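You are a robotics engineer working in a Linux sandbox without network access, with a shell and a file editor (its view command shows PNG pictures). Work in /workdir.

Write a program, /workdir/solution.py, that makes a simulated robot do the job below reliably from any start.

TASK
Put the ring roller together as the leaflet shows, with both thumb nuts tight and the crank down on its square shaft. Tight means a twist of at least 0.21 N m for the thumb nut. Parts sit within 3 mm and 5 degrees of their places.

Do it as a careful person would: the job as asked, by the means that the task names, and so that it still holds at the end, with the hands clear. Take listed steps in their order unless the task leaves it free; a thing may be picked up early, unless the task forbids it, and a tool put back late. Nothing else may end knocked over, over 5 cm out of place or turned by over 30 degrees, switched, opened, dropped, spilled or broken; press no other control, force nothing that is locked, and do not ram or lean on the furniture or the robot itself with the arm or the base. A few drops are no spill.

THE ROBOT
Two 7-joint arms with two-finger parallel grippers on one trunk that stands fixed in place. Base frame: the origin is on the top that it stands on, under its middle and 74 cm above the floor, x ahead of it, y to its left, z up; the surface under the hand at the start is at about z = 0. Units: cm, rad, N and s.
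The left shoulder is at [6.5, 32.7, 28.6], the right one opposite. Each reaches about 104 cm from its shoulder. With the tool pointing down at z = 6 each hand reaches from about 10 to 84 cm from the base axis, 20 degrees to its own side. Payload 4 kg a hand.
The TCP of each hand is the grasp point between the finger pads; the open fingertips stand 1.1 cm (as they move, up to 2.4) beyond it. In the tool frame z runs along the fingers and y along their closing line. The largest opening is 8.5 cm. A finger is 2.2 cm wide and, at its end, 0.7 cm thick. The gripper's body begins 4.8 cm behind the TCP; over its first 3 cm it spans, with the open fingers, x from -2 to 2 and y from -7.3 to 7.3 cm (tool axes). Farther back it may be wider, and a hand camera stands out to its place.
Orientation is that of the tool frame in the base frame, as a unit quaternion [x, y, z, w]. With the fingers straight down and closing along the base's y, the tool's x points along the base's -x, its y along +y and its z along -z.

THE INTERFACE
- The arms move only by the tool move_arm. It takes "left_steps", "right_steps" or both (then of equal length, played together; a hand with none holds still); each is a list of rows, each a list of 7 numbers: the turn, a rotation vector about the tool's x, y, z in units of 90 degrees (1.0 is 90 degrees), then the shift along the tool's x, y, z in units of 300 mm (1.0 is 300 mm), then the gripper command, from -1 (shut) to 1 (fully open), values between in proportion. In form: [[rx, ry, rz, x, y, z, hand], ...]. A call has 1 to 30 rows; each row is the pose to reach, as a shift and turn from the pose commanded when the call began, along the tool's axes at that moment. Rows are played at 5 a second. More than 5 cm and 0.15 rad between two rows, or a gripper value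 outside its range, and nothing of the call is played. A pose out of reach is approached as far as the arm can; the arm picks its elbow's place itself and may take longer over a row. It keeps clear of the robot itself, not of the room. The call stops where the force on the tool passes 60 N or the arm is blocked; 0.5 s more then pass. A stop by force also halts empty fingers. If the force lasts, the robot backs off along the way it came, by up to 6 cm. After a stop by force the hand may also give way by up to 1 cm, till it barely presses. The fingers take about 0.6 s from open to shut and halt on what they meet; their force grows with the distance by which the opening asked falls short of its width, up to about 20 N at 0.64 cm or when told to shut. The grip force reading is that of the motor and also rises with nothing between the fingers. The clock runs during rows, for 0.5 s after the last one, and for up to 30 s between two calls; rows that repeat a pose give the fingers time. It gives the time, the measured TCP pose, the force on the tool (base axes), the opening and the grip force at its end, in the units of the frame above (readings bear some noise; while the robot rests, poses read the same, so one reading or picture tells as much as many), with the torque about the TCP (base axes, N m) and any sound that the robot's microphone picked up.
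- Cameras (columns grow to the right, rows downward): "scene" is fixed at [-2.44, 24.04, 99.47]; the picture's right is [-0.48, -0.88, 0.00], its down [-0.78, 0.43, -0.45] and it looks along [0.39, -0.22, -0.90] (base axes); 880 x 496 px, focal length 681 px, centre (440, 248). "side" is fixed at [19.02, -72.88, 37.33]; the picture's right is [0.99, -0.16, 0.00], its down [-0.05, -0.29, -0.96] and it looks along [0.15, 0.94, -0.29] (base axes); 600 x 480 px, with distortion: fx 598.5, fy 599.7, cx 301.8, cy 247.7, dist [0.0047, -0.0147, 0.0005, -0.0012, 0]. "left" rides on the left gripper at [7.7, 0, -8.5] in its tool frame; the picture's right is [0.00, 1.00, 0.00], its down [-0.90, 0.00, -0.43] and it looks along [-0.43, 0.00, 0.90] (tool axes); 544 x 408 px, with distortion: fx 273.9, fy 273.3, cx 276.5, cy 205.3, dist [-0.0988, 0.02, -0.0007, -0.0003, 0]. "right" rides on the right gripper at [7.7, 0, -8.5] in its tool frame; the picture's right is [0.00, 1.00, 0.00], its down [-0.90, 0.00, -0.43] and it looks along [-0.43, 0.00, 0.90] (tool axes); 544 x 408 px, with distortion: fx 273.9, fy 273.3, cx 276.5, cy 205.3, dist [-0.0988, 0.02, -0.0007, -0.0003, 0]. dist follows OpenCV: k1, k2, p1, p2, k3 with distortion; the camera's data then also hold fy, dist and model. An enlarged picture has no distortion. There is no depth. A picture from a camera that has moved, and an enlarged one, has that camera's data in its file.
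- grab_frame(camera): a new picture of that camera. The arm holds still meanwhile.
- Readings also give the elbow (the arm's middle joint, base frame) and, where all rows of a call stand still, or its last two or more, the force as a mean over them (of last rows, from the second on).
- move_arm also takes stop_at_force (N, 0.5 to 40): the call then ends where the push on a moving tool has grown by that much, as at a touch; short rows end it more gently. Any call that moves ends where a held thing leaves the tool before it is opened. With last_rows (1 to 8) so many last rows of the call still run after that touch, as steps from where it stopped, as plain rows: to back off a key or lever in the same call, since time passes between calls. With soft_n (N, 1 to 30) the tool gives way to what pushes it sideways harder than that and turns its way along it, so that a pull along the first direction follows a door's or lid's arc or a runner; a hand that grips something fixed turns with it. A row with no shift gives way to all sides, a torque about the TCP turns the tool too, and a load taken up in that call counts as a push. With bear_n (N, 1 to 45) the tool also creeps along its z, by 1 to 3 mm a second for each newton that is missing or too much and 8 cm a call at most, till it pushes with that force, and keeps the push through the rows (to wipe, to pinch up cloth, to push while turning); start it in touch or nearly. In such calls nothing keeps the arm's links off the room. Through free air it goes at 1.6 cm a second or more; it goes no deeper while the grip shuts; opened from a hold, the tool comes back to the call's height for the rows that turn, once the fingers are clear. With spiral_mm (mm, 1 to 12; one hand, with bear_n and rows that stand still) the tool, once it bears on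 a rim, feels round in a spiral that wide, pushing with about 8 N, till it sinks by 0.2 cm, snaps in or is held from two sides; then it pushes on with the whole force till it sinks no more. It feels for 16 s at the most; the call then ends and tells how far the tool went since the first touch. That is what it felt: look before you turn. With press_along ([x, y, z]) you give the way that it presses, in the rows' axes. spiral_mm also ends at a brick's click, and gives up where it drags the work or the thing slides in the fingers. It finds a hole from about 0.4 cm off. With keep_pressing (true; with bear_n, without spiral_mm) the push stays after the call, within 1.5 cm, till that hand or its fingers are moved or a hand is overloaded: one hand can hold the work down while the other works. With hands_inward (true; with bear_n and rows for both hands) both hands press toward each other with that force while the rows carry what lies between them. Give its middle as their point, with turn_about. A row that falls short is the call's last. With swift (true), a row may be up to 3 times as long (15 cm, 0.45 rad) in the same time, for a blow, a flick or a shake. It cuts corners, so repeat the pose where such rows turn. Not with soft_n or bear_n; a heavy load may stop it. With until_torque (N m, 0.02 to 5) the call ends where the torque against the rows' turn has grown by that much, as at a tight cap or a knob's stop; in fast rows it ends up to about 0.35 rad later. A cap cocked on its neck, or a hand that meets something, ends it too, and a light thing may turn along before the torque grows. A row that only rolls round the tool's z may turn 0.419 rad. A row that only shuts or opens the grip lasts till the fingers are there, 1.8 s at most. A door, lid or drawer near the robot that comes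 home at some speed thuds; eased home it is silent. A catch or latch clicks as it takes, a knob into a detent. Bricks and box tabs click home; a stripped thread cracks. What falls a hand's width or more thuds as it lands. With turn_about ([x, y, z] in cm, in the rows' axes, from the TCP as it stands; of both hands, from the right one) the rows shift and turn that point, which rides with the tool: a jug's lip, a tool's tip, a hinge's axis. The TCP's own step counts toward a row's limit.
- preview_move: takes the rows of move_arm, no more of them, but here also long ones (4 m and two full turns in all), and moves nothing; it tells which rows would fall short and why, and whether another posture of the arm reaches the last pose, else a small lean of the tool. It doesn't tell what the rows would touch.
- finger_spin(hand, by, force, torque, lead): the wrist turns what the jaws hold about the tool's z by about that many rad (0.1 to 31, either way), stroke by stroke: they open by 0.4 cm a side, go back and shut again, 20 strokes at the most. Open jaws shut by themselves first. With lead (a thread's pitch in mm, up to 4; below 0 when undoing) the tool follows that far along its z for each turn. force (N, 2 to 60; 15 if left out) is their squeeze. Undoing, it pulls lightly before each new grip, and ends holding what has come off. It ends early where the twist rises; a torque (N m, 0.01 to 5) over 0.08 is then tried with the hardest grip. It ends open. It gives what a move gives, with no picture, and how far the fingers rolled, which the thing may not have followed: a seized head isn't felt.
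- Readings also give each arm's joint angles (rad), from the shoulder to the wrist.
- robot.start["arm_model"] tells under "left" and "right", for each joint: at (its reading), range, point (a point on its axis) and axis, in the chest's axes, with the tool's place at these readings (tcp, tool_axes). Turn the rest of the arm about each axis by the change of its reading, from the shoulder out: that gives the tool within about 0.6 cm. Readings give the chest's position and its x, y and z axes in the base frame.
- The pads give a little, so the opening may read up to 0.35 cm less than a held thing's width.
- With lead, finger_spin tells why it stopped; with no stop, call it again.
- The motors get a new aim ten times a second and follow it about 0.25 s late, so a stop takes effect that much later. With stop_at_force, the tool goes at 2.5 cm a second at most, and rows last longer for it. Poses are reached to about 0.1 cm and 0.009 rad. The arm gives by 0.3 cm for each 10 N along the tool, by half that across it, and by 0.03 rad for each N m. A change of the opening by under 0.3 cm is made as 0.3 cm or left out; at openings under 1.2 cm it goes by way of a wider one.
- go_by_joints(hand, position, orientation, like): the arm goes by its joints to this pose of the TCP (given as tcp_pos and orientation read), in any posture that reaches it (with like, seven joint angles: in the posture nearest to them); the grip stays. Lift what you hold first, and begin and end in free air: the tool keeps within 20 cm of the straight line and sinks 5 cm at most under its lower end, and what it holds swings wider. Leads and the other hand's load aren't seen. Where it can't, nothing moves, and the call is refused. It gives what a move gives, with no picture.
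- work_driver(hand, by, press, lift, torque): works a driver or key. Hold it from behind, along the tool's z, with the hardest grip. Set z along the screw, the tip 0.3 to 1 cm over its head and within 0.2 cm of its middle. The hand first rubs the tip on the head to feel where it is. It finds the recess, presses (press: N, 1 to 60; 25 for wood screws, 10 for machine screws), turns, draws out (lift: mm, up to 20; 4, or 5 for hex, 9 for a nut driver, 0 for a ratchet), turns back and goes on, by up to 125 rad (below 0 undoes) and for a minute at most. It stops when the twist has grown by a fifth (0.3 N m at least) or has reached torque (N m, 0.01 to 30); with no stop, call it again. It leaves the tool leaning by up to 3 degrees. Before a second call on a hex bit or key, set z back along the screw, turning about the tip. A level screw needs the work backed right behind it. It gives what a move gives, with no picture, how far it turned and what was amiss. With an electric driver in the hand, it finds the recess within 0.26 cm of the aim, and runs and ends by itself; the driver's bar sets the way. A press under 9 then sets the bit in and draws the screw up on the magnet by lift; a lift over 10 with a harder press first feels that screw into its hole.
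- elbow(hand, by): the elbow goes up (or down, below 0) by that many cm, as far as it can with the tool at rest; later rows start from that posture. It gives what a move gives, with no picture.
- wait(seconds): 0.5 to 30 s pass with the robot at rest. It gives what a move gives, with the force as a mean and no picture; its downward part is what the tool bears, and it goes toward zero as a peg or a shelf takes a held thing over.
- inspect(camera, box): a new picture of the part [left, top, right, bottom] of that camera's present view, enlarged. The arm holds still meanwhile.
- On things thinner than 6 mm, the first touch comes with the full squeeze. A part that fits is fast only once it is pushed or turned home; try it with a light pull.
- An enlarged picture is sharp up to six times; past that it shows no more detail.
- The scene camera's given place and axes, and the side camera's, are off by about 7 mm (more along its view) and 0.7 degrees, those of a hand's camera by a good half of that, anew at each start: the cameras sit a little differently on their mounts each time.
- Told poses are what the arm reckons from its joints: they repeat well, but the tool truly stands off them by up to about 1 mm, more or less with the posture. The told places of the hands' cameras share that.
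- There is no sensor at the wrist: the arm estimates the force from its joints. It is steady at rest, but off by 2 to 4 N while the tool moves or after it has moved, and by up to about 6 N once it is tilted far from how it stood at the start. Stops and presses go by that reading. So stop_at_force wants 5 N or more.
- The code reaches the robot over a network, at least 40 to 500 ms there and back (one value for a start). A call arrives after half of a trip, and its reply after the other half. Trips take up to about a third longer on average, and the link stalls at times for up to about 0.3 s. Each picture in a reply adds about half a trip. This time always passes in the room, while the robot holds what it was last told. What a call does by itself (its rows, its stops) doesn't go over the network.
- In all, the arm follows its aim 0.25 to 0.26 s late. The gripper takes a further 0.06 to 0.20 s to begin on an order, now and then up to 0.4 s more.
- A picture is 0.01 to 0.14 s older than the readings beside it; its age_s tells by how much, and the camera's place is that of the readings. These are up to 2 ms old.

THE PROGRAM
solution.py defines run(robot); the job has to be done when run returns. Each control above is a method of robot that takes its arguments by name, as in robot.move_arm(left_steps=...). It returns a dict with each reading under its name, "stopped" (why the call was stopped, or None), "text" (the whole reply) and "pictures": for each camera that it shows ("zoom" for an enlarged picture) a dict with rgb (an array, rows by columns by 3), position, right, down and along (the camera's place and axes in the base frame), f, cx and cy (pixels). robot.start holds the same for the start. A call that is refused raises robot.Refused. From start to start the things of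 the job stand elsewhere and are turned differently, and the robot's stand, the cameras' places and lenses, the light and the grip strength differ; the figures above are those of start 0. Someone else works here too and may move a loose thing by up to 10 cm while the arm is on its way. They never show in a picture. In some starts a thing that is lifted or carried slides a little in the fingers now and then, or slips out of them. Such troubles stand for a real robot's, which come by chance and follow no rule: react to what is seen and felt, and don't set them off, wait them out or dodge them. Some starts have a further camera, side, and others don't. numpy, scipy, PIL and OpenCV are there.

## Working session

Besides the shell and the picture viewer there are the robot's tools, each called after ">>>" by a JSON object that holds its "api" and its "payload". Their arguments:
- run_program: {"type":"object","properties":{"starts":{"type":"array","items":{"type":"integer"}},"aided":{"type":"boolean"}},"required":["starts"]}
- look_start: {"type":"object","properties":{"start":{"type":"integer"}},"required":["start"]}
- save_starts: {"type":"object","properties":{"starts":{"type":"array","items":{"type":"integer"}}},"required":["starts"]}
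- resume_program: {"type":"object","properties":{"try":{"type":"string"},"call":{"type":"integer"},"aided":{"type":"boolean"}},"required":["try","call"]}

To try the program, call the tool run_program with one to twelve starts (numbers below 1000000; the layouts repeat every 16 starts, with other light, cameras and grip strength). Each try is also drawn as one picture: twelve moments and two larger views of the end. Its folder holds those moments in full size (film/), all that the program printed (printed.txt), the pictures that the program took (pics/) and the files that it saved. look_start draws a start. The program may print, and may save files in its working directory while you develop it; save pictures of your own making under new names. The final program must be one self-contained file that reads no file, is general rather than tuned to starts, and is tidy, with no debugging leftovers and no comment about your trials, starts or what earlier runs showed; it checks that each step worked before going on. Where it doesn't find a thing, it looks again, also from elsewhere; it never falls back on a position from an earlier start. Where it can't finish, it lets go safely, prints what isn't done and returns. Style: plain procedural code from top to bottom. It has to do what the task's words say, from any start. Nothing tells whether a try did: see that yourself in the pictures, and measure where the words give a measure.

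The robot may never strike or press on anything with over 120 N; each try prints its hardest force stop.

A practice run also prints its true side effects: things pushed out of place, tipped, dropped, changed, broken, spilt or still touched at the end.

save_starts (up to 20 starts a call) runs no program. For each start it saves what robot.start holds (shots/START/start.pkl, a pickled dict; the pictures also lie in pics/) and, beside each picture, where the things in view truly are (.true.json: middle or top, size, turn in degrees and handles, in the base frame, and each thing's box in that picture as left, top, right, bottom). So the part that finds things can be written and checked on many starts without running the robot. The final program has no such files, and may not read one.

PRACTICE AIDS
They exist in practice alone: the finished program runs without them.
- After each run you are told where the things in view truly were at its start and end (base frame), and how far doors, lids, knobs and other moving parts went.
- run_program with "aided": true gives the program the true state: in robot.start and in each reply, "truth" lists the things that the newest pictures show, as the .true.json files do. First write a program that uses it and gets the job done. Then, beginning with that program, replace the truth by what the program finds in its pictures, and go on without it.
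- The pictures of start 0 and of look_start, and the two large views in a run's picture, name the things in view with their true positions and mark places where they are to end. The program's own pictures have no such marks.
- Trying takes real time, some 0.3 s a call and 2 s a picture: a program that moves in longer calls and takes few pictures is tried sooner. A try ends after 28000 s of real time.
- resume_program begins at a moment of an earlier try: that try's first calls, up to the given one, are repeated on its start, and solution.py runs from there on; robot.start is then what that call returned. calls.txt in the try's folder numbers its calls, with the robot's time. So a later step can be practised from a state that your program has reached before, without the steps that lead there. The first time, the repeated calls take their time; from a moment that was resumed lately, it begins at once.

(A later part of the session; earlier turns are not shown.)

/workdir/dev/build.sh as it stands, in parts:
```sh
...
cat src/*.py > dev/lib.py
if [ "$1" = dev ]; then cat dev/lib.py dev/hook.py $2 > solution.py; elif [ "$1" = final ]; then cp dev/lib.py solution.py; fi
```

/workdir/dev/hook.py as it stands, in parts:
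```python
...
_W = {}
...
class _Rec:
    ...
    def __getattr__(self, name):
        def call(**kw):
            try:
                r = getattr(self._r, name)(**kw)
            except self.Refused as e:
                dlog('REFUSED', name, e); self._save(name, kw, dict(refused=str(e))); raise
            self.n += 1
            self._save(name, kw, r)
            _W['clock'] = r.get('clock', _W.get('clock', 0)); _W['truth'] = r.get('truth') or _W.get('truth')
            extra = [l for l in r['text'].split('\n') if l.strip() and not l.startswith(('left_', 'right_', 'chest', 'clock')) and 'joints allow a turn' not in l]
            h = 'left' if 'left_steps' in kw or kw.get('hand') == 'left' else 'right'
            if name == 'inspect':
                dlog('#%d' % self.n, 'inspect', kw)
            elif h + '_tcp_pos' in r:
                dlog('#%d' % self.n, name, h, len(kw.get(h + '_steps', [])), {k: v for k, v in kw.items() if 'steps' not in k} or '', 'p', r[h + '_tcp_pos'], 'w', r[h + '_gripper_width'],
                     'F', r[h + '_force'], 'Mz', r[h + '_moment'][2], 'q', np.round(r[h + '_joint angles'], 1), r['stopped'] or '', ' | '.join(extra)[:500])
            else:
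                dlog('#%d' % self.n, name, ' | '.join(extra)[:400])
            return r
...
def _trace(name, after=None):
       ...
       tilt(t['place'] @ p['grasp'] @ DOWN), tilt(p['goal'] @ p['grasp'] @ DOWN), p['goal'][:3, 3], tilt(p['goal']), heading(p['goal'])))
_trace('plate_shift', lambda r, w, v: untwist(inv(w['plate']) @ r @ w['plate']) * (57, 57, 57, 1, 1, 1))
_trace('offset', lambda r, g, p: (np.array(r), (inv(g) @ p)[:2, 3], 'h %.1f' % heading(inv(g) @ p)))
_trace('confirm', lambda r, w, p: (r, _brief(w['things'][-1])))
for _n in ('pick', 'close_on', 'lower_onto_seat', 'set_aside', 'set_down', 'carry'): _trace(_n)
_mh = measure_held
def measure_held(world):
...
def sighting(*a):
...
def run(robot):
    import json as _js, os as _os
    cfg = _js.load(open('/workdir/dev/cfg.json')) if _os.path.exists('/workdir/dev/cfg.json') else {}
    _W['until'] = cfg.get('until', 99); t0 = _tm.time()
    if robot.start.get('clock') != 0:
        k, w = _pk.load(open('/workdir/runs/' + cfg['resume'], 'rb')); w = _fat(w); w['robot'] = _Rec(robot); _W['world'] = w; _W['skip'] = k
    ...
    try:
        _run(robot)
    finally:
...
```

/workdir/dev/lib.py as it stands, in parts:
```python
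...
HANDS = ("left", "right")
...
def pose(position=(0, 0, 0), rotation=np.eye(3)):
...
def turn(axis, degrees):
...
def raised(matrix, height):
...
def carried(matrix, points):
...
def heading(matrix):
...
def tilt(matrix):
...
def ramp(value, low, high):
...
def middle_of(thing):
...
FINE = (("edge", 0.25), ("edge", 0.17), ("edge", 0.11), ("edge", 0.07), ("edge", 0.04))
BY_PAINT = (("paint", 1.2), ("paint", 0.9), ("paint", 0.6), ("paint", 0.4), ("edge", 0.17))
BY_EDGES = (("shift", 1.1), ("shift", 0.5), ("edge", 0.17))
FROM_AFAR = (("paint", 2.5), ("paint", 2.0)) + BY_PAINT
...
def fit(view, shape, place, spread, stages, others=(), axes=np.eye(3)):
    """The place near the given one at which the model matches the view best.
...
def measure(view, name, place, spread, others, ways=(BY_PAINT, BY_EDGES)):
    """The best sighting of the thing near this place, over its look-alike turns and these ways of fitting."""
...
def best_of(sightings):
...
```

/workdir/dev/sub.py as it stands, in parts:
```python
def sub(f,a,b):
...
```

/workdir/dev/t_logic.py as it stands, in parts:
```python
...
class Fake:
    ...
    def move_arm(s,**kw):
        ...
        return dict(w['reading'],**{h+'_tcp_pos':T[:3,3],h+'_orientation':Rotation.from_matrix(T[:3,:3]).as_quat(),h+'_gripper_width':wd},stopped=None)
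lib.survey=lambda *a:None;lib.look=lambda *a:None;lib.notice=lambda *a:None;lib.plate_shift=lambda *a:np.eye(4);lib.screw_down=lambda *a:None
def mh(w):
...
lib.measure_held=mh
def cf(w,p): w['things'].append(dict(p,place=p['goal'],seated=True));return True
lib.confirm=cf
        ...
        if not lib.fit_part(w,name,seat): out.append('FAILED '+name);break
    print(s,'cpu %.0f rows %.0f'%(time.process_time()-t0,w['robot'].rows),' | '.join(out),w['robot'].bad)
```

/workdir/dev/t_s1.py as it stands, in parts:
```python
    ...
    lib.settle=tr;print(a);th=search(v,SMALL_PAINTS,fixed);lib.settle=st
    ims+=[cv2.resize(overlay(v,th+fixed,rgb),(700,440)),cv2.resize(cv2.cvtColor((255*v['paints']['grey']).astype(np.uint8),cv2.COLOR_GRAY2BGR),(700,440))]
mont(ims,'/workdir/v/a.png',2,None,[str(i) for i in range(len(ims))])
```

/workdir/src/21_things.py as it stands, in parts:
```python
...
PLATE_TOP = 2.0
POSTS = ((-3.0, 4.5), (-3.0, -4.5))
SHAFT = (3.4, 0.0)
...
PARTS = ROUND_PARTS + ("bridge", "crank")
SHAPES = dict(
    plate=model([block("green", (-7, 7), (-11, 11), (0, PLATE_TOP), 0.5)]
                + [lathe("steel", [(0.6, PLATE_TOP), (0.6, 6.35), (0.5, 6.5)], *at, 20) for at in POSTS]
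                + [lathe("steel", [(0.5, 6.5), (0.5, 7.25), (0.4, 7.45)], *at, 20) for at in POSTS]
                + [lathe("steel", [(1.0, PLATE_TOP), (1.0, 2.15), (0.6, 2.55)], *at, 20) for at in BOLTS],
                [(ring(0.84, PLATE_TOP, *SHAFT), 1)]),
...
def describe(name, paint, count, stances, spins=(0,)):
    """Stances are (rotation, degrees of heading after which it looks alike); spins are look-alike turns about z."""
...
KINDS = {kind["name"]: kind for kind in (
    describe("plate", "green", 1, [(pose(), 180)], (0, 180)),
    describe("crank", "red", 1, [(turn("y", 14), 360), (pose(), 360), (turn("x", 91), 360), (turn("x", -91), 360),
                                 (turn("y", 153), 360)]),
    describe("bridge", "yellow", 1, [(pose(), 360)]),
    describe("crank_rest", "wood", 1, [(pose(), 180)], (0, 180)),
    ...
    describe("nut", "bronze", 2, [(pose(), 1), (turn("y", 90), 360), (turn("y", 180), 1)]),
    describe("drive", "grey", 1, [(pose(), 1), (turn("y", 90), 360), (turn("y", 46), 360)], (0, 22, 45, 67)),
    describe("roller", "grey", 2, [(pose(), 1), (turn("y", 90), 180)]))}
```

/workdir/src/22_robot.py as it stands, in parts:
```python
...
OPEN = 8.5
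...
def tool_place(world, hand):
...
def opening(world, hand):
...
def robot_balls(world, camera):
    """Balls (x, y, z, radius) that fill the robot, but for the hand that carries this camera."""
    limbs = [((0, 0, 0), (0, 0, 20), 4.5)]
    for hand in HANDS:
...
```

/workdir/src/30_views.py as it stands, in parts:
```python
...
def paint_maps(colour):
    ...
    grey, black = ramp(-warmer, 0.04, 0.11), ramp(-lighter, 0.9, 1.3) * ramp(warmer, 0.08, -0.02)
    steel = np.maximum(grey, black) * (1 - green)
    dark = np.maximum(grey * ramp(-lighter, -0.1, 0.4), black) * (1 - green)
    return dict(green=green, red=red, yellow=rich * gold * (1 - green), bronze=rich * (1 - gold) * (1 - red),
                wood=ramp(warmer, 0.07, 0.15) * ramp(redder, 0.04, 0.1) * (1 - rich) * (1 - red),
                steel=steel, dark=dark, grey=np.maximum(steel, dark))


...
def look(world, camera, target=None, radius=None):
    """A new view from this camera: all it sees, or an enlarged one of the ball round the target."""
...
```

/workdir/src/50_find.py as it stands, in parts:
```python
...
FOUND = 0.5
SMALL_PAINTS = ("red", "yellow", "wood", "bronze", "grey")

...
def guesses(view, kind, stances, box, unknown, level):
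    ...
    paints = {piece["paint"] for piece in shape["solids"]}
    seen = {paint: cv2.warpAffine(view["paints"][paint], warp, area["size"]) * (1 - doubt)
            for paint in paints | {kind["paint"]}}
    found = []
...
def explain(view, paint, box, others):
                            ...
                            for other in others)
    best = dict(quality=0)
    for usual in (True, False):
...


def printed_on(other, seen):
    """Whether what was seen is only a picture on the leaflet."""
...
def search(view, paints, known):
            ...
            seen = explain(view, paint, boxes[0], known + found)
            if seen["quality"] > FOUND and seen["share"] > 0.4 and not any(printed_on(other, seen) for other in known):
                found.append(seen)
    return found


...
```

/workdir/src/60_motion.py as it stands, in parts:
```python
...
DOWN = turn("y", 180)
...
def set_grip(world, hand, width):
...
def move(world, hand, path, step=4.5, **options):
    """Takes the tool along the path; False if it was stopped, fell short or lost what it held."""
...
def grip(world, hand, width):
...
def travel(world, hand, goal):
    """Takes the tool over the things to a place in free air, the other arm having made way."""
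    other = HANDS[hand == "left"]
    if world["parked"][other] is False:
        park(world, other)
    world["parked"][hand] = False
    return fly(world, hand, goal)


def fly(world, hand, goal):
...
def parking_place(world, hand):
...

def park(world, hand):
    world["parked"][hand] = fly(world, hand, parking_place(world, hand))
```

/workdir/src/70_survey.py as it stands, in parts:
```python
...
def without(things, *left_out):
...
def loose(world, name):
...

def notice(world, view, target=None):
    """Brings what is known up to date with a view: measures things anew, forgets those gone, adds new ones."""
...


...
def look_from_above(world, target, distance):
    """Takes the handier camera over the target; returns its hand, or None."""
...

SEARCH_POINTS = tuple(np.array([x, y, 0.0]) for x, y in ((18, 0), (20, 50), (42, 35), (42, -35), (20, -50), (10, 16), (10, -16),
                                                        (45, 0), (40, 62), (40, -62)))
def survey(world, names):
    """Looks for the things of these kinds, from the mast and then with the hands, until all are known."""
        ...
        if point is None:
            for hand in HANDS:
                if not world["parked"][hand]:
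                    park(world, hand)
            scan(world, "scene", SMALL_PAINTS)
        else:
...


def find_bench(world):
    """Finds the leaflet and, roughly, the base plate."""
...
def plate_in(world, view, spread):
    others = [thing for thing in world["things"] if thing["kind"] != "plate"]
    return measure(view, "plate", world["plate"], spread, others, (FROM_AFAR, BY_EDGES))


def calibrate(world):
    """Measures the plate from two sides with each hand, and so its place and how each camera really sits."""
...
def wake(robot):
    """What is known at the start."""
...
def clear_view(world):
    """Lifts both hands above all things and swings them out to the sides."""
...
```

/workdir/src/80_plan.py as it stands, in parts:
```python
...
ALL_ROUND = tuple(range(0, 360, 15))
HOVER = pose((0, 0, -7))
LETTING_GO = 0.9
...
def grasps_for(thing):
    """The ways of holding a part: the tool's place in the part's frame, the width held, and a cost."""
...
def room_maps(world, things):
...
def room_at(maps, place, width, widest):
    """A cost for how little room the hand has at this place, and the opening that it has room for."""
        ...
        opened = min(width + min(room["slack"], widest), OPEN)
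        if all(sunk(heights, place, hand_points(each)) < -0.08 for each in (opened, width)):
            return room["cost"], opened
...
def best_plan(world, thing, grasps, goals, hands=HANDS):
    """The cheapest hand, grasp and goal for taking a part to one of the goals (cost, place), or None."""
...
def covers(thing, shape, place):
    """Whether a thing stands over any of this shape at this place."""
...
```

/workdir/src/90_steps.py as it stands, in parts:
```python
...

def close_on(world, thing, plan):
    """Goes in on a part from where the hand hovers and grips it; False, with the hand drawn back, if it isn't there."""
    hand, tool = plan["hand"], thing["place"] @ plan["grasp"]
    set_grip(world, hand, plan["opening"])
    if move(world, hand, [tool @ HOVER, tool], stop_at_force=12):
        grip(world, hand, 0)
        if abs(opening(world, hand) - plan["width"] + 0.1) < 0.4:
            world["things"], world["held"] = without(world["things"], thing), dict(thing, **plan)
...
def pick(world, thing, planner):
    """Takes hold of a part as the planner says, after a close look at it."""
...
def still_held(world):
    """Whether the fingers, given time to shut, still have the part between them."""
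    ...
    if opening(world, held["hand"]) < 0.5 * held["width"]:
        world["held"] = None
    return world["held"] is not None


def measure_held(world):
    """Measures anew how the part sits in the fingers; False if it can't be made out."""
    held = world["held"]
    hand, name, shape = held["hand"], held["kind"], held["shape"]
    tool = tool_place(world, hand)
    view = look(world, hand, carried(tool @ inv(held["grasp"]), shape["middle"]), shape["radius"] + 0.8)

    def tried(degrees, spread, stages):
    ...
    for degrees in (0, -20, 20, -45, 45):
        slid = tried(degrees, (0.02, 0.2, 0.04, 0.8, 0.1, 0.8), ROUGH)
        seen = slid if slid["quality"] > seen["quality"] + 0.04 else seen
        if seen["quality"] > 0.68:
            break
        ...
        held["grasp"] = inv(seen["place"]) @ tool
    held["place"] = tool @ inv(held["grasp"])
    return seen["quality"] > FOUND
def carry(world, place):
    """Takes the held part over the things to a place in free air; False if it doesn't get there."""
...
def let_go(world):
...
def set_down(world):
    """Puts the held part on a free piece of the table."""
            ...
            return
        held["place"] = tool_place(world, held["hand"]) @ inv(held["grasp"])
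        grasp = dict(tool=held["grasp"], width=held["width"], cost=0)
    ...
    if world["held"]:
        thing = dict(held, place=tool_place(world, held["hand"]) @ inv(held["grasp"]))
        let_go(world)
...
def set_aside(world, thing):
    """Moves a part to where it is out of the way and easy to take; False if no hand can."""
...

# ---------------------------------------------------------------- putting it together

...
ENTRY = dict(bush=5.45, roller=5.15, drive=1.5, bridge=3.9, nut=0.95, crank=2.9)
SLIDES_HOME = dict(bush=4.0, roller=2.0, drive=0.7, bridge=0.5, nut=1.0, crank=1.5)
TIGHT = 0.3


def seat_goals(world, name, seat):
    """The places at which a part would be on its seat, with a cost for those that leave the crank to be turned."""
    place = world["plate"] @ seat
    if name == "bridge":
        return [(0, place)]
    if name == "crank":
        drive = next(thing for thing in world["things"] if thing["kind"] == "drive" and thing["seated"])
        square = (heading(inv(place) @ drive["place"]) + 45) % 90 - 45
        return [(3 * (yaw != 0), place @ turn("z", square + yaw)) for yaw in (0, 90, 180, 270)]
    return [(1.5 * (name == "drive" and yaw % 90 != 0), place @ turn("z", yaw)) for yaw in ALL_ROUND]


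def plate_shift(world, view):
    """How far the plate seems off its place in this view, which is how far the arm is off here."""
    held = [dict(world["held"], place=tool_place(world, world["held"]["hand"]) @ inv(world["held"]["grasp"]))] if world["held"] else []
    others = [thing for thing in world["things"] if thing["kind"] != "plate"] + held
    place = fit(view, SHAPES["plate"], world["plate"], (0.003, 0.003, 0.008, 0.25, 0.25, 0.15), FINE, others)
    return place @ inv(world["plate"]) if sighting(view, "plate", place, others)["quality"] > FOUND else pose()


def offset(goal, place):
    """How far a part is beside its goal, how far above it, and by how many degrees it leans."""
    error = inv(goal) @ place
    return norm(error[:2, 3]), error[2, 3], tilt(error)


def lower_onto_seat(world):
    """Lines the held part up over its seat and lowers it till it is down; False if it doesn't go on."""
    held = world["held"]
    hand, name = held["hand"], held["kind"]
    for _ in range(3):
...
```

```bash
cd /workdir && python - <<'E'
import sys; sys.path.insert(0,'/workdir/dev')
from sub import sub
sub('src/30_views.py','''    steel = np.maximum(grey, black) * (1 - green)
    dark = np.maximum(grey * ramp(-lighter, -0.1, 0.4), black) * (1 - green)
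''','')
sub('src/30_views.py','''                steel=steel, dark=dark, grey=np.maximum(steel, dark))''','''                steel=np.maximum(grey, black) * (1 - green),
                dark=np.maximum(grey * ramp(-lighter, -0.1, 0.4), black) * (1 - green))''')
sub('src/21_things.py','describe("drive", "grey"','describe("drive", "steel"')
sub('src/21_things.py','describe("roller", "grey"','describe("roller", "steel"')
sub('src/50_find.py','"bronze", "grey")','"bronze", "steel")')
sub('src/50_find.py','''    seen = {paint: cv2.warpAffine(view["paints"][paint], warp, area["size"]) * (1 - doubt)
            for paint in paints | {kind["paint"]}}''','''    seen = {paint: cv2.warpAffine(view["paints"][paint], warp, area["size"]) * (1 - doubt) for paint in paints}''')
sub('src/50_find.py','''            if seen["quality"] > FOUND and seen["share"] > 0.4 and not any(printed_on(other, seen) for other in known):
''','''            clear = seen["share"] > 0.4 and seen["quality"] > FOUND + 0.25 * (1 - seen["share"])
            if clear and not any(printed_on(other, seen) for other in known):
''')
sub('src/50_find.py','best = dict(quality=0)','best = dict(quality=0, share=0)')
sub('src/22_robot.py','limbs = [((0, 0, 0), (0, 0, 20), 4.5)]','limbs = [((0, 0, 0), (0, 0, 20), 4.5), ((2.5, 0, 5), (-10, 0, 5), 4.0)]')
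sub('src/80_plan.py','for each in (opened, width))','for each in (opened, width + 0.5))')
E
sed -i "s/\['grey'\]/['steel']/g" dev/t_s1.py dev/t_v.py
python - <<'E'
s=open('/workdir/src/90_steps.py').read()
a=s.index('# ---------------------------------------------------------------- putting it together')
s=s[:a]+'''# ---------------------------------------------------------------- putting it together

STEPS = ([("bush", pose((*at, PLATE_TOP))) for at in POSTS] + [("roller", pose((*at, 2.3))) for at in POSTS]
         + [("drive", pose((*SHAFT, 0.5))), ("bridge", pose((-3, 0, 5.5)))] + [("nut", pose((*at, 6.5))) for at in POSTS]
         + [("crank", pose((*SHAFT, 6.55)) @ turn("z", -90))])
ENTRY = dict(bush=5.45, roller=5.15, drive=1.5, bridge=3.9, nut=0.95, crank=2.9)
THREAD_LEAD = 0.15
TIGHT = 0.3


def seated(world, name):
    return next(thing for thing in world["things"] if thing["kind"] == name and thing["seated"])


def seat_goals(world, name, seat):
    """The places at which a part would be on its seat, with a cost for those that leave the crank to be turned."""
    place = world["plate"] @ seat
    if name == "bridge":
        return [(0, place)]
    if name == "crank":
        square = (heading(inv(place) @ seated(world, "drive")["place"]) + 45) % 90 - 45
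        return [(3 * (yaw != 0), place @ turn("z", square + yaw)) for yaw in (0, 90, 180, 270)]
    return [(1.5 * (name == "drive" and yaw % 90 != 0), place @ turn("z", yaw)) for yaw in ALL_ROUND]


def read_square(world):
    """Looks how the drive roller's square stands."""
    drive = seated(world, "drive")
    top = carried(drive["place"], (0, 0, 8))
    hand = look_from_above(world, top, 22)
    if hand:
        seen = measure(look(world, hand, top, 3), "drive", drive["place"], (0.005, 0.005, 0.5, 0.3, 0.3, 0.1),
                       without(world["things"], drive), [FINE])
        if seen["quality"] > FOUND:
            drive["place"] = drive["place"] @ turn("z", heading(inv(drive["place"]) @ seen["place"]))


def plate_shift(world, hand, part):
    """How far the plate seems off its place to this hand's camera, which is how far the arm is off here."""
    view = look(world, hand)
    others = without(world["things"], seated(world, "plate")) + [part]
    place = fit(view, SHAPES["plate"], world["plate"], (0.003, 0.003, 0.008, 0.25, 0.25, 0.15), FINE, others)
    return place @ inv(world["plate"]) if sighting(view, "plate", place, others)["quality"] > FOUND else pose()


def offset(goal, place):
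    """How far a part is beside its goal, how far above it, and by how many degrees it leans."""
    error = inv(goal) @ place
    return norm(error[:2, 3]), error[2, 3], tilt(error)


def lower_onto_seat(world):
    """Lines the held part up over its seat and lowers it till it is down, or a nut till it is on its stud."""
    held = world["held"]
    hand, name = held["hand"], held["kind"]
    entry, rest = ENTRY[name], ENTRY[name] * (name == "nut")
    for _ in range(3):
        if not carry(world, raised(held["goal"], entry + 2)) or not measure_held(world):
            return False
        goal = held["seat"] = plate_shift(world, hand, held) @ held["goal"]
        tool = goal @ held["grasp"]
        if room_at(room_maps(world, world["things"]), raised(tool, rest + 0.1), held["width"], LETTING_GO)[1] is None:
            return False
        move(world, hand, [raised(tool, entry + 0.4)], stop_at_force=10)
        move(world, hand, [raised(tool, rest - 0.1)], stop_at_force=10)
        for feeling in (False, True):
            if feeling:
                now = tool_place(world, hand)
                move(world, hand, [now], bear_n=15, spiral_mm=3, press_along=(-now[2, :3]).tolist())
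            if not still_held(world):
                return False
            measure_held(world)
            beside, above, lean = offset(goal, held["place"])
            if beside < 0.25 and above < rest + 0.2 and lean < 4:
                return True
            if beside > 0.4 or lean > 6 or name == "nut":
                break
        move(world, hand, [raised(tool_place(world, hand), max(entry + 1.5 - above, 1))], 2)
    return False


def stroke(world, hand, angle, advance=0.0):
    """Rolls the tool about its own axis by this many rad while it advances that far along it."""
    shares = np.linspace(0, 1, int(abs(angle) / 0.41) + 2)[1:]
    rows = [[0, 0, share * angle / (np.pi / 2), 0, 0, share * advance / 30, world["grip"][hand]] for share in shares]
    world["reading"] = world["robot"].move_arm(**{hand + "_steps": rows})


def screw_down(world):
    """Runs the held nut down its stud in long strokes and then tightens it; False if it doesn't get tight."""
    nut = world["held"]
    hand, wide = nut["hand"], nut["width"] + LETTING_GO
    grip(world, hand, wide)
    upright = turn("z", heading(tool_place(world, hand) @ DOWN)) @ DOWN
    move(world, hand, [pose(carried(nut["seat"], (0, 0, ENTRY["nut"] + 2.45))) @ upright])
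    for _ in range(9):
        stroke(world, hand, float(np.clip(world["reading"][hand + "_joint angles"][6] - 2.0, -4.0, 0)))
        grip(world, hand, 0)
        if abs(opening(world, hand) - nut["width"]) > 0.4:
            return False
        stroke(world, hand, 4.0, 4.0 * THREAD_LEAD / (2 * np.pi))
        grip(world, hand, wide)
    stroke(world, hand, -2.5)
    for torque in (TIGHT, TIGHT, TIGHT, 0.8 * TIGHT):
        world["reading"] = world["robot"].finger_spin(hand=hand, by=12, lead=10 * THREAD_LEAD, torque=torque)
        if "rose to the torque" in (world["reading"]["stopped"] or ""):
            return True
    return False


def confirm(world, part):
    """Looks whether a part that was let go sits at its goal, and notes it as seated or as loose."""
    hand, name, shape = part["hand"], part["kind"], part["shape"]
    goal = plate_shift(world, hand, dict(part, place=part["goal"])) @ part["goal"]
    view = look(world, hand, carried(goal, shape["middle"]), shape["radius"] + 1)
    seen = measure(view, name, goal, (0.02, 0.02, 0.3, 0.1, 0.1, 0.6), world["things"], (FINE, BY_EDGES, BY_PAINT))
    beside, above, lean = offset(goal, seen["place"])
    if seen["quality"] > FOUND and beside < 0.25 and above < 0.25 and lean < 4:
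        world["things"].append(dict(seen, place=part["goal"] @ turn("z", heading(inv(goal) @ seen["place"])), seated=True))
        return True
    world["things"].append(seen)
    notice(world, view, seen)
    return False


def fit_part(world, name, seat):
    """Finds a part of this kind, frees it, and puts it on the seat; False if that can't be done."""
    def planner(thing):
        grasps = [grasp for grasp in grasps_for(thing) if name != "nut" or grasp["tool"][2, 2] < -0.999]
        return best_plan(world, thing, grasps, seat_goals(world, name, seat))

    for _ in range(12):
        survey(world, [name])
        if not loose(world, name):
            return False
        if name == "crank":
            read_square(world)
        thing = best_of(loose(world, name))
        others = sorted((other for kind in PARTS for other in without(loose(world, kind), thing)),
                        key=lambda other: norm(middle_of(other) - middle_of(thing)))
        in_the_way = [other for other in others if covers(other, thing["shape"], world["plate"] @ seat)
                      or middle_of(other)[2] > middle_of(thing)[2] and covers(other, thing["shape"], thing["place"])]
        if in_the_way or not planner(thing):
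            if not any(set_aside(world, other) for other in in_the_way or [thing] + others[:2]):
                return False
        elif pick(world, thing, planner):
            part = world["held"]
            if not lower_onto_seat(world):
                set_down(world)
                continue
            tight = name != "nut" or screw_down(world)
            let_go(world)
            if confirm(world, part):
                return tight
    return False


def turn_crank(world):
    """Swings the seated crank round to where the leaflet shows it; False if that can't be done."""
    goal = world["plate"] @ STEPS[-1][1]
    for _ in range(5):
        crank = seated(world, "crank")
        angle = float(np.clip(heading(inv(crank["place"]) @ goal), -90, 90))
        if abs(angle) < 3:
            return True
        arc = [crank["place"] @ turn("z", degrees) for degrees in np.linspace(0, angle, 13)]
        plan = best_plan(world, crank, [grasp for grasp in grasps_for(crank) if grasp["tool"][2, 2] < -0.8], [(0, arc[-1])])
        if not plan:
            return False
        if reach_for(world, crank, plan) and close_on(world, crank, plan):
            part = world["held"]
            move(world, plan["hand"], [place @ plan["grasp"] for place in arc], stop_at_force=15)
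            part["goal"] = crank["place"] @ turn("z", heading(inv(crank["place"]) @ held_place(world)))
            let_go(world)
            if not confirm(world, part) and not fit_part(world, *STEPS[-1]):
                return False
    return False


def assemble(world):
    """Does the job; returns what is left undone."""
    clear_view(world)
    if not (find_bench(world) and calibrate(world)):
        return "everything, as the base plate was not found"
    survey(world, KINDS)
    for number, (name, seat) in enumerate(STEPS):
        if not fit_part(world, name, seat):
            return "fitting these parts: " + ", ".join(name for name, _ in STEPS[number:])
    return None if turn_crank(world) else "turning the crank to where the leaflet shows it"


def run(robot):
    world = wake(robot)
    undone = assemble(world)
    park_both(world)
    print("Not done: " + undone if undone else "The ring roller is put together.")
'''
open('/workdir/src/90_steps.py','w').write(s)
import sys; sys.path.insert(0,'/workdir/dev')
from sub import sub
sub('src/90_steps.py','''def close_on(world, thing, plan):''','''def reach_for(world, thing, plan):
    """Takes the open hand to where it hovers over its grasp on a part; False if it doesn't get there."""
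    hand, tool = plan["hand"], thing["place"] @ plan["grasp"]
    set_grip(world, hand, plan["opening"])
    if travel(world, hand, tool @ HOVER):
        return True
    world["balked"].append((hand, tool))
    return False


def close_on(world, thing, plan):''')
sub('src/90_steps.py','''        set_grip(world, hand, plan["opening"])
        if not travel(world, hand, hover):
            world["balked"].append((hand, hover @ inv(HOVER)))
            plan''','''        if not reach_for(world, thing, plan):
            plan''')
sub('src/90_steps.py','''        world["held"] = None
    return world["held"] is not None
''','''        world["held"] = None
        set_grip(world, held["hand"], OPEN)
    return world["held"] is not None


def held_place(world):
    return tool_place(world, world["held"]["hand"]) @ inv(world["held"]["grasp"])
''')
sub('src/90_steps.py','carried(tool @ inv(held["grasp"]), shape["middle"])','carried(held_place(world), shape["middle"])')
sub('src/90_steps.py','held["place"] = tool @ inv(held["grasp"])','held["place"] = held_place(world)')
sub('src/90_steps.py','held["place"] = tool_place(world, held["hand"]) @ inv(held["grasp"])','held["place"] = held_place(world)')
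sub('src/90_steps.py','place=tool_place(world, held["hand"]) @ inv(held["grasp"]))','place=held_place(world))')
sub('src/90_steps.py','''        slid = tried(degrees, (0.02, 0.2, 0.04, 0.8, 0.1, 0.8), ROUGH)
        seen = slid if slid["quality"] > seen["quality"] + 0.04 else seen
''','''        slid = best_of([tried(degrees, (0.02, 0.2, 0.04, 0.8, 0.1, 0.8), way + FINE[1:]) for way in (BY_PAINT, BY_EDGES)])
        seen = slid if slid["quality"] > seen["quality"] + 0.04 else seen
''')
sub('src/60_motion.py','''def park(world, hand):
    world["parked"][hand] = fly(world, hand, parking_place(world, hand))
''','''def park(world, hand):
    if not world["parked"][hand]:
        world["parked"][hand] = fly(world, hand, parking_place(world, hand))


def park_both(world):
    for hand in HANDS:
        park(world, hand)
''')
sub('src/60_motion.py','''    other = HANDS[hand == "left"]
    if world["parked"][other] is False:
        park(world, other)
''','''    park(world, HANDS[hand == "left"])
''')
sub('src/70_survey.py','''            for hand in HANDS:
                if not world["parked"][hand]:
                    park(world, hand)
''','''            park_both(world)
''')
sub('src/70_survey.py','''    for hand in HANDS:
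        if not world["parked"][hand]:
            park(world, hand)
''','''    park_both(world)
''')
sub('src/70_survey.py','''    others = [thing for thing in world["things"] if thing["kind"] != "plate"]
    return measure(view, "plate", world["plate"], spread, others, (FROM_AFAR, BY_EDGES))''','''    others = without(world["things"], seated(world, "plate"))
    return measure(view, "plate", world["plate"], spread, others, (FROM_AFAR, BY_EDGES))''')
sub('src/90_steps.py','''def seated(world, name):
    return next(thing for thing in world["things"] if thing["kind"] == name and thing["seated"])


''','')
sub('src/70_survey.py','''def notice(world''','''def seated(world, name):
    return next(thing for thing in world["things"] if thing["kind"] == name and thing["seated"])


def notice(world''')
sub('src/70_survey.py','''((18, 0), (20, 50), (42, 35), (42, -35), (20, -50), (10, 16), (10, -16),''','''((20, -45), (18, 0), (20, 45), (42, 35), (42, -35), (10, -16), (10, 16),''')
sub('dev/hook.py',"_trace('plate_shift', lambda r, w, v:","_trace('plate_shift', lambda r, w, *a:")
sub('dev/hook.py',"'set_down', 'carry')","'set_down', 'screw_down', 'turn_crank')")
sub('dev/hook.py',"_mh = measure_held","""_trace('read_square', lambda r, w: heading(inv(w['plate']) @ seated(w, 'drive')['place']))
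_sd, _cf = screw_down, confirm
def screw_down(world):
    if not _W['cfg'].get('quick'): return _sd(world)
    n = world['held']; stroke(world, n['hand'], 1.2, .03); n['goal'] = raised(n['goal'], .83); return True
_mh = measure_held""")
sub('dev/hook.py',"_W['until'] = cfg.get('until', 99);","_W['until'] = cfg.get('until', 99); _W['cfg'] = cfg;")
sub('dev/hook.py',"            self.n += 1\n","            self.n += 1\n            if r.get('stopped'): r['text'] = r['text'].replace(r['stopped'], '')\n")
sub('dev/hook.py',"r['stopped'] or '', ' | '","(r['stopped'] or '')[:90], ' | '")
sub('dev/t_logic.py',"lib.screw_down=lambda *a:None","lib.screw_down=lambda *a:True;lib.read_square=lambda *a:None")
sub('dev/t_logic.py',"    print(s,","    else: out.append('turn %s'%lib.turn_crank(w))\n    print(s,")
sub('dev/t_logic.py',"def cf(w,p):","def cf(w,p):")
E
dev/build.sh lib; python - <<'E'
import sys,pickle; sys.path.insert(0,'/workdir/dev')
from tools import *
W=pickle.load(open('/workdir/dev/worlds.pkl','rb'))
print([ (s,[round(t['place'][2,3],2) for t in W[s]['things'] if t['kind']=='crank']) for s in W])
E
(python dev/t_logic.py 0 1 2 3 4 5 6 7 > /tmp/a.txt 2>&1 & python dev/t_logic.py 8 9 10 11 12 13 14 15 > /tmp/b.txt 2>&1; wait); cat /tmp/a.txt /tmp/b.txt
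```

```text
[(0, [np.float64(1.2)]), (1, [np.float64(0.57)]), (2, [np.float64(0.4)]), (3, [np.float64(0.33)]), (4, [np.float64(0.45)]), (5, [np.float64(0.03)]), (6, [np.float64(1.45)]), (7, [np.float64(0.32)]), (8, [np.float64(0.34)]), (9, [np.float64(0.34)]), (10, [np.float64(0.32)]), (11, [np.float64(1.68)]), (12, [np.float64(0.28)]), (13, [np.float64(1.74)]), (14, [np.float64(0.29)]), (15, [np.float64(1.49)])]
0 cpu 8 rows 657 bush/l c2.5 t0/0 o2.0 | bush/l c2.2 t0/0 o2.0 | roller/l c1.0 t0/0 o2.0 | roller/r c0.3 t0/0 o2.0 | drive[18 -2]/r c16.5 t15/75 o0.9 ASIDE[16  6] t0 | drive/r c0.6 t0/0 o2.0 yaw0 | bridge/l c1.4 t0/0 o2.0 | nut/l c1.4 t0/0 o2.0 | nut/r c0.8 t0/0 o2.0 | crank[ 42 -18]/r c8.1 t30/30 o2.0 w2.3 yaw-90 | turn True []
1 cpu 4 rows 503 bush/r c2.9 t15/15 o2.0 | bush/r c1.0 t0/0 o2.0 | roller/r c0.1 t0/0 o2.0 | roller/r c0.2 t0/0 o2.0 | drive/r c1.5 t0/0 o2.0 yaw-90 | bridge/l c0.3 t0/0 o2.0 | nut/l c0.2 t0/0 o2.0 | nut/l c0.2 t0/0 o2.0 | crank/l c4.3 t20/15 o2.0 w1.8 yaw-90 | turn True []
2 cpu 5 rows 524 bush/r c4.0 t15/15 o2.0 | bush/r c2.6 t0/0 o2.0 | roller/r c2.1 t15/15 o2.0 | roller/l c0.3 t0/0 o2.0 | drive/l c2.0 t0/0 o2.0 yaw0 | bridge/l c0.2 t0/0 o2.0 | nut/l c0.2 t0/0 o2.0 | nut/l c0.2 t0/0 o2.0 | crank/r c1.7 t6/15 o2.0 w1.8 yaw-90 | turn True []
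3 cpu 6 rows 624 bush/r c3.9 t15/15 o2.0 | bush/r c2.4 t0/0 o2.0 | roller/r c0.2 t0/0 o2.0 | roller/r c0.2 t0/0 o2.0 | drive/r c0.7 t0/0 o2.0 yaw-90 | bridge/l c1.0 t0/0 o2.0 | nut/l c1.0 t0/0 o2.0 | nut/r c1.1 t0/0 o2.0 | crank/l c1.9 t14/0 o2.0 w1.8 yaw-90 | turn True []
4 cpu 7 rows 510 bush/r c2.1 t0/0 o2.0 | bush/r c2.4 t0/0 o2.0 | roller/r c0.1 t0/0 o2.0 | roller/r c0.3 t0/0 o2.0 | drive/r c1.3 t0/0 o2.0 yaw180 | bridge/l c0.5 t0/0 o2.0 | nut/l c0.9 t0/0 o2.0 | nut/l c1.1 t0/0 o2.0 | crank/l c2.6 t3/15 o2.0 w1.8 yaw-90 | turn True []
5 cpu 7 rows 565 bush/r c2.2 t0/0 o2.0 | bush/r c2.1 t0/0 o2.0 | roller[11 45]/r c6.4 t30/30 o0.9 | roller/r c1.8 t0/0 o2.0 | drive/r c0.6 t0/0 o2.0 yaw180 | bridge/r c1.0 t0/0 o2.0 | nut/l c3.2 t0/0 o2.0 | nut[27 42]/l c4.7 t15/15 o2.0 ASIDE[20  4] t0 | nut/l c1.1 t0/0 o2.0 | crank[35 23]/l c9.0 t29/30 o2.0 w2.3 yaw-90 | turn True []
6 cpu 8 rows 720 bush/r c0.8 t0/0 o2.0 | bush/r c0.8 t0/0 o2.0 | roller/r c2.4 t15/15 o2.0 | roller/r c0.3 t0/0 o2.0 | drive/l c0.7 t0/0 o2.0 yaw-90 | bridge/l c0.6 t0/0 o2.0 | nut/l c2.5 t0/0 o2.0 | nut/r c3.1 t15/15 o2.0 ASIDE[24 24] t0 | nut/r c0.9 t0/0 o2.0 | crank[ 42 -11]/l c16.2 t1/90 o0.9 w0.8 yaw-0 | crank/l c1.0 t0/0 o2.0 w1.8 yaw-90 | turn True []
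7 cpu 6 rows 694 bush/l c2.2 t0/0 o2.0 | bush/l c3.9 t15/15 o2.0 | roller/l c0.1 t0/0 o2.0 | roller/l c0.3 t0/0 o2.0 | drive[ 28 -42]/r c9.2 t45/45 o2.0 yaw135 | bridge/l c0.7 t0/0 o2.0 | nut/r c0.8 t0/0 o2.0 | nut/r c0.9 t0/0 o2.0 | crank/l c1.2 t13/0 o2.0 w1.8 yaw-135 | crank/l c0.5 t0/0 o2.0 w1.8 yaw-90 | turn True []
8 cpu 5 rows 616 bush/r c1.1 t0/0 o2.0 | bush/l c2.9 t0/0 o2.0 | roller/r c0.1 t0/0 o2.0 | roller/l c0.4 t0/0 o2.0 | drive/r c0.6 t0/0 o2.0 yaw0 | bridge/r c1.0 t0/0 o2.0 | nut/r c0.9 t0/0 o2.0 | nut/r c2.7 t0/0 o1.4 | crank[39 -6]/r c8.6 t33/30 o2.0 w2.3 yaw-90 | turn True []
9 cpu 6 rows 610 bush/l c3.8 t15/15 o2.0 | bush/l c2.5 t0/0 o2.0 | roller/r c2.2 t15/15 o2.0 | roller/l c0.8 t0/0 o2.0 | drive/l c0.6 t0/0 o2.0 yaw0 | bridge/r c0.6 t0/0 o2.0 | nut/r c0.8 t0/0 o2.0 | nut/l c2.5 t0/0 o2.0 | crank/l c1.8 t1/15 o2.0 w1.8 yaw-90 | turn True []
10 cpu 6 rows 604 bush/r c1.0 t0/0 o2.0 | bush/r c2.4 t0/0 o2.0 | roller/r c0.1 t0/0 o2.0 | roller/r c0.3 t0/0 o2.0 | drive/l c0.5 t0/0 o2.0 yaw180 | bridge/l c0.2 t0/0 o2.0 | nut/l c1.2 t0/0 o2.0 | nut/r c3.0 t15/15 o2.0 ASIDE[14 14] t0 | nut/r c0.9 t0/0 o2.0 | crank/r c1.5 t2/15 o2.0 w1.8 yaw-90 | turn True []
11 cpu 6 rows 714 bush[12 26]/r c4.7 t15/15 o1.4 | bush/r c2.2 t0/0 o2.0 | roller[ 9 48]/r c5.4 t30/30 o1.4 | roller/l c2.3 t15/15 o2.0 | drive/l c1.0 t0/0 o2.0 yaw90 | bridge/r c0.8 t0/0 o2.0 | nut/l c3.9 t0/0 o2.0 ASIDE[28 10] t0 | nut/r c2.2 t0/0 o2.0 | nut/r c0.2 t0/0 o2.0 | crank/l c3.4 t21/0 o1.4 w1.8 yaw-90 | turn True []
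12 cpu 8 rows 740 bush/l c1.0 t0/0 o2.0 | bush/r c1.1 t0/0 o2.0 | roller/r c0.2 t0/0 o2.0 | roller/r c0.2 t0/0 o2.0 | drive/r c1.1 t0/0 o2.0 yaw90 | crank[ 17 -20]/l c4.8 t4/1 o2.0 w1.8 ASIDE[31 17] t14 | bridge/l c0.2 t0/0 o2.0 | nut/r c0.1 t0/0 o2.0 | nut/r c3.8 t15/15 o2.0 ASIDE[14 14] t0 | nut/r c0.2 t0/0 o2.0 | crank/l c1.7 t14/0 o2.0 w1.8 yaw-90 | turn True []
13 cpu 8 rows 697 bush/l c2.2 t0/0 o2.0 | bush/r c2.3 t0/0 o2.0 | roller/l c0.4 t0/0 o2.0 | roller/r c0.3 t0/0 o2.0 | drive/l c0.5 t0/0 o2.0 yaw-90 | bridge/l c0.2 t0/0 o2.0 | nut/l c2.3 t0/0 o2.0 | nut/l c1.3 t0/0 o2.0 | crank[ 42 -15]/l c17.4 t4/90 o0.9 w0.8 yaw-0 | crank/l c1.1 t0/0 o2.0 w1.8 yaw-90 | turn True []
14 cpu 8 rows 712 bush[ 38 -53]/l c7.1 t45/45 o2.0 | bush/l c0.9 t0/0 o2.0 | roller/l c3.6 t30/30 o2.0 | roller/r c3.4 t15/15 o2.0 | drive/l c2.1 t15/15 o2.0 yaw180 | bridge/l c0.9 t0/0 o2.0 | nut[ 13 -56]/r c4.5 t15/15 o2.0 ASIDE[ 30 -24] t0 | nut/r c2.1 t0/0 o2.0 ASIDE[ 34 -20] t0 | nut/l c0.8 t0/0 o2.0 | nut/l c0.8 t0/0 o2.0 | crank[ 50 -26]/r c5.5 t27/15 o2.0 w1.8 yaw-90 | turn True []
15 cpu 8 rows 733 bush/r c3.3 t0/0 o2.0 | bush/r c2.2 t0/0 o2.0 | roller/l c2.2 t15/15 o2.0 | roller/l c0.6 t0/0 o2.0 | drive[ 31 -30]/r c7.9 t45/45 o2.0 yaw150 | crank/r c2.9 t5/1 o2.0 w1.8 ASIDE[ 8 14] t14 | bridge/r c1.3 t0/0 o2.0 | nut/l c3.9 t0/0 o2.0 | nut/l c0.9 t0/0 o2.0 | crank/r c1.5 t1/15 o2.0 w1.8 yaw-120 | crank/r c0.5 t0/0 o2.0 w1.8 yaw-90 | turn True []
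```

```bash
cd /workdir && wc -l src/*.py && cat dev/build.sh && cat dev/hook.py && cat dev/cfg.json
```

```text
   19 src/00_header.py
   45 src/10_frames.py
   67 src/20_shapes.py
   69 src/21_things.py
   63 src/22_robot.py
  110 src/30_views.py
  203 src/40_fit.py
  157 src/50_find.py
  156 src/60_motion.py
  186 src/70_survey.py
  135 src/80_plan.py
  331 src/90_steps.py
 1541 total
#!/bin/bash
# build.sh -> solution.py (final); build.sh dev [extra.py] -> with the dev hook appended
cd /workdir
cat src/*.py > dev/lib.py
if [ "$1" = dev ]; then cat dev/lib.py dev/hook.py $2 > solution.py; elif [ "$1" = final ]; then cp dev/lib.py solution.py; fi


# ======================= DEV HOOK =======================
import pickle as _pk, time as _tm, sys as _sys, traceback as _tb
np.set_printoptions(suppress=True, linewidth=220, precision=2)
_LOG = []
_W = {}
def dlog(*a):
    line = '[%6.1f] ' % _W.get('clock', 0) + ' '.join(str(x) for x in a)
    _LOG.append(line)
    open('log.txt', 'a').write(line + '\n')
class _Rec:
    def __init__(self, robot):
        self._r = robot; self.start = robot.start; self.Refused = robot.Refused; self.n = 0
        self.f = open('rec.pkl', 'wb'); self._save('start', {}, robot.start)
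    def _save(self, name, kw, r):
        r = dict(r)
        if 'pictures' in r:
            r['pictures'] = {c: dict(p, rgb=cv2.imencode('.png', p['rgb'])[1]) for c, p in r['pictures'].items()}
        _pk.dump((name, kw, r), self.f); self.f.flush()
    def __getattr__(self, name):
        def call(**kw):
            try:
                r = getattr(self._r, name)(**kw)
            except self.Refused as e:
                dlog('REFUSED', name, e); self._save(name, kw, dict(refused=str(e))); raise
            self.n += 1
            if r.get('stopped'): r['text'] = r['text'].replace(r['stopped'], '')
            self._save(name, kw, r)
            _W['clock'] = r.get('clock', _W.get('clock', 0)); _W['truth'] = r.get('truth') or _W.get('truth')
            extra = [l for l in r['text'].split('\n') if l.strip() and not l.startswith(('left_', 'right_', 'chest', 'clock')) and 'joints allow a turn' not in l]
            h = 'left' if 'left_steps' in kw or kw.get('hand') == 'left' else 'right'
            if name == 'inspect':
                dlog('#%d' % self.n, 'inspect', kw)
            elif h + '_tcp_pos' in r:
                dlog('#%d' % self.n, name, h, len(kw.get(h + '_steps', [])), {k: v for k, v in kw.items() if 'steps' not in k} or '', 'p', r[h + '_tcp_pos'], 'w', r[h + '_gripper_width'],
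                     'F', r[h + '_force'], 'Mz', r[h + '_moment'][2], 'q', np.round(r[h + '_joint angles'], 1), (r['stopped'] or '')[:90], ' | '.join(extra)[:500])
            else:
                dlog('#%d' % self.n, name, ' | '.join(extra)[:400])
            return r
        return call
def _brief(t):
    return '%s%s t%.0f h%.0f q%.2f s%.2f' % (t['kind'], middle_of(t), tilt(t['place']), heading(t['place']), t['quality'], t.get('share', 0))
def _state(world):
    return {k: v for k, v in world.items() if k != 'robot'}
def _slim(x):
    if isinstance(x, dict): return {k: _slim(v) for k, v in x.items() if k not in ('shape', 'robot', 'pictures')}
    if isinstance(x, list): return [_slim(v) for v in x]
    return x
def _fat(x):
    if isinstance(x, dict):
        x = {k: _fat(v) for k, v in x.items()}
        if 'kind' in x: x['shape'] = SHAPES[x['kind']]
    if isinstance(x, list): return [_fat(v) for v in x]
    return x
def _trace(name, after=None):
    f = globals()[name]
    def g(*a, **k):
        t0 = _tm.process_time(); r = f(*a, **k)
        dlog('  <' + name + '>', 'cpu %.1f' % (_tm.process_time() - t0), after(r, *a, **k) if after else r)
        return r
    globals()[name] = g
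_wake = wake
def wake(robot):
    _W['world'] = _wake(_Rec(robot)); return _W['world']
_trace('search', lambda r, *a: [_brief(t) for t in r])
_trace('settle', lambda r, *a, **k: _brief(r))
_trace('find_leaflet', lambda r, *a: _brief(r))
_trace('calibrate', lambda r, w: (r, w['plate'][:3, 3], heading(w['plate']), {c: untwist(e) * (57, 57, 57, 1, 1, 1) for c, e in w['mount_error'].items()}))
_trace('survey', lambda r, w, n: [_brief(t) for t in w['things'] if t['kind'] in n])
_trace('best_plan', lambda p, w, t, *a: p and '%s %s c%.1f open%.1f w%.1f g%s tilt %.0f/%.0f goal%s t%.0f h%.0f' % (t['kind'], p['hand'], p['cost'], p['opening'] or 0, p['width'], p['grasp'][:3, 3],
       tilt(t['place'] @ p['grasp'] @ DOWN), tilt(p['goal'] @ p['grasp'] @ DOWN), p['goal'][:3, 3], tilt(p['goal']), heading(p['goal'])))
_trace('plate_shift', lambda r, w, *a: untwist(inv(w['plate']) @ r @ w['plate']) * (57, 57, 57, 1, 1, 1))
_trace('offset', lambda r, g, p: (np.array(r), (inv(g) @ p)[:2, 3], 'h %.1f' % heading(inv(g) @ p)))
_trace('confirm', lambda r, w, p: (r, _brief(w['things'][-1])))
for _n in ('pick', 'close_on', 'lower_onto_seat', 'set_aside', 'set_down', 'screw_down', 'turn_crank'): _trace(_n)
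_trace('read_square', lambda r, w: heading(inv(w['plate']) @ seated(w, 'drive')['place']))
_sd, _cf = screw_down, confirm
def screw_down(world):
    if not _W['cfg'].get('quick'): return _sd(world)
    n = world['held']; stroke(world, n['hand'], 1.2, .03); n['goal'] = raised(n['goal'], .83); return True
_mh = measure_held
def measure_held(world):
    g = world['held']['grasp']; _W['sight'] = []; r = _mh(world)
    dlog('  <measure_held>', r, 'change in tool frame', untwist(inv(world['held']['grasp']) @ g) * (57, 57, 57, 1, 1, 1), np.array(_W['sight'])); return r
_si = sighting
def sighting(*a):
    r = _si(*a); _W.setdefault('sight', []).append(r['quality']); return r
_fp = fit_part
def fit_part(world, name, seat):
    k = next(i for i, (n, s) in enumerate(STEPS) if s is seat)
    if k < _W.get('skip', 0): return True
    if k >= _W.get('until', 99): return False
    n = world['robot'].n
    _pk.dump((k, _slim(world)), open('w_%d.pkl' % n, 'wb'))
    dlog('=== STEP', k, name, 'after call', n); print('step', k, name, 'call', n, 'clock', _W.get('clock'))
    return _fp(world, name, seat)
_run = run
def run(robot):
    import json as _js, os as _os
    cfg = _js.load(open('/workdir/dev/cfg.json')) if _os.path.exists('/workdir/dev/cfg.json') else {}
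    _W['until'] = cfg.get('until', 99); _W['cfg'] = cfg; t0 = _tm.time()
    if robot.start.get('clock') != 0:
        k, w = _pk.load(open('/workdir/runs/' + cfg['resume'], 'rb')); w = _fat(w); w['robot'] = _Rec(robot); _W['world'] = w; _W['skip'] = k
        w['robot'].n = int(cfg['resume'].split('_')[-1][:-4])
        globals().update(wake=lambda r: w, clear_view=lambda w: 0, find_bench=lambda w: 1, calibrate=lambda w: 1)
    try:
        _run(robot)
    finally:
        _pk.dump(_slim(_W['world']), open('world.pkl', 'wb')); print('clock', _W.get('clock'), 'real %.0f' % (_tm.time() - t0))
{"until":7}
```

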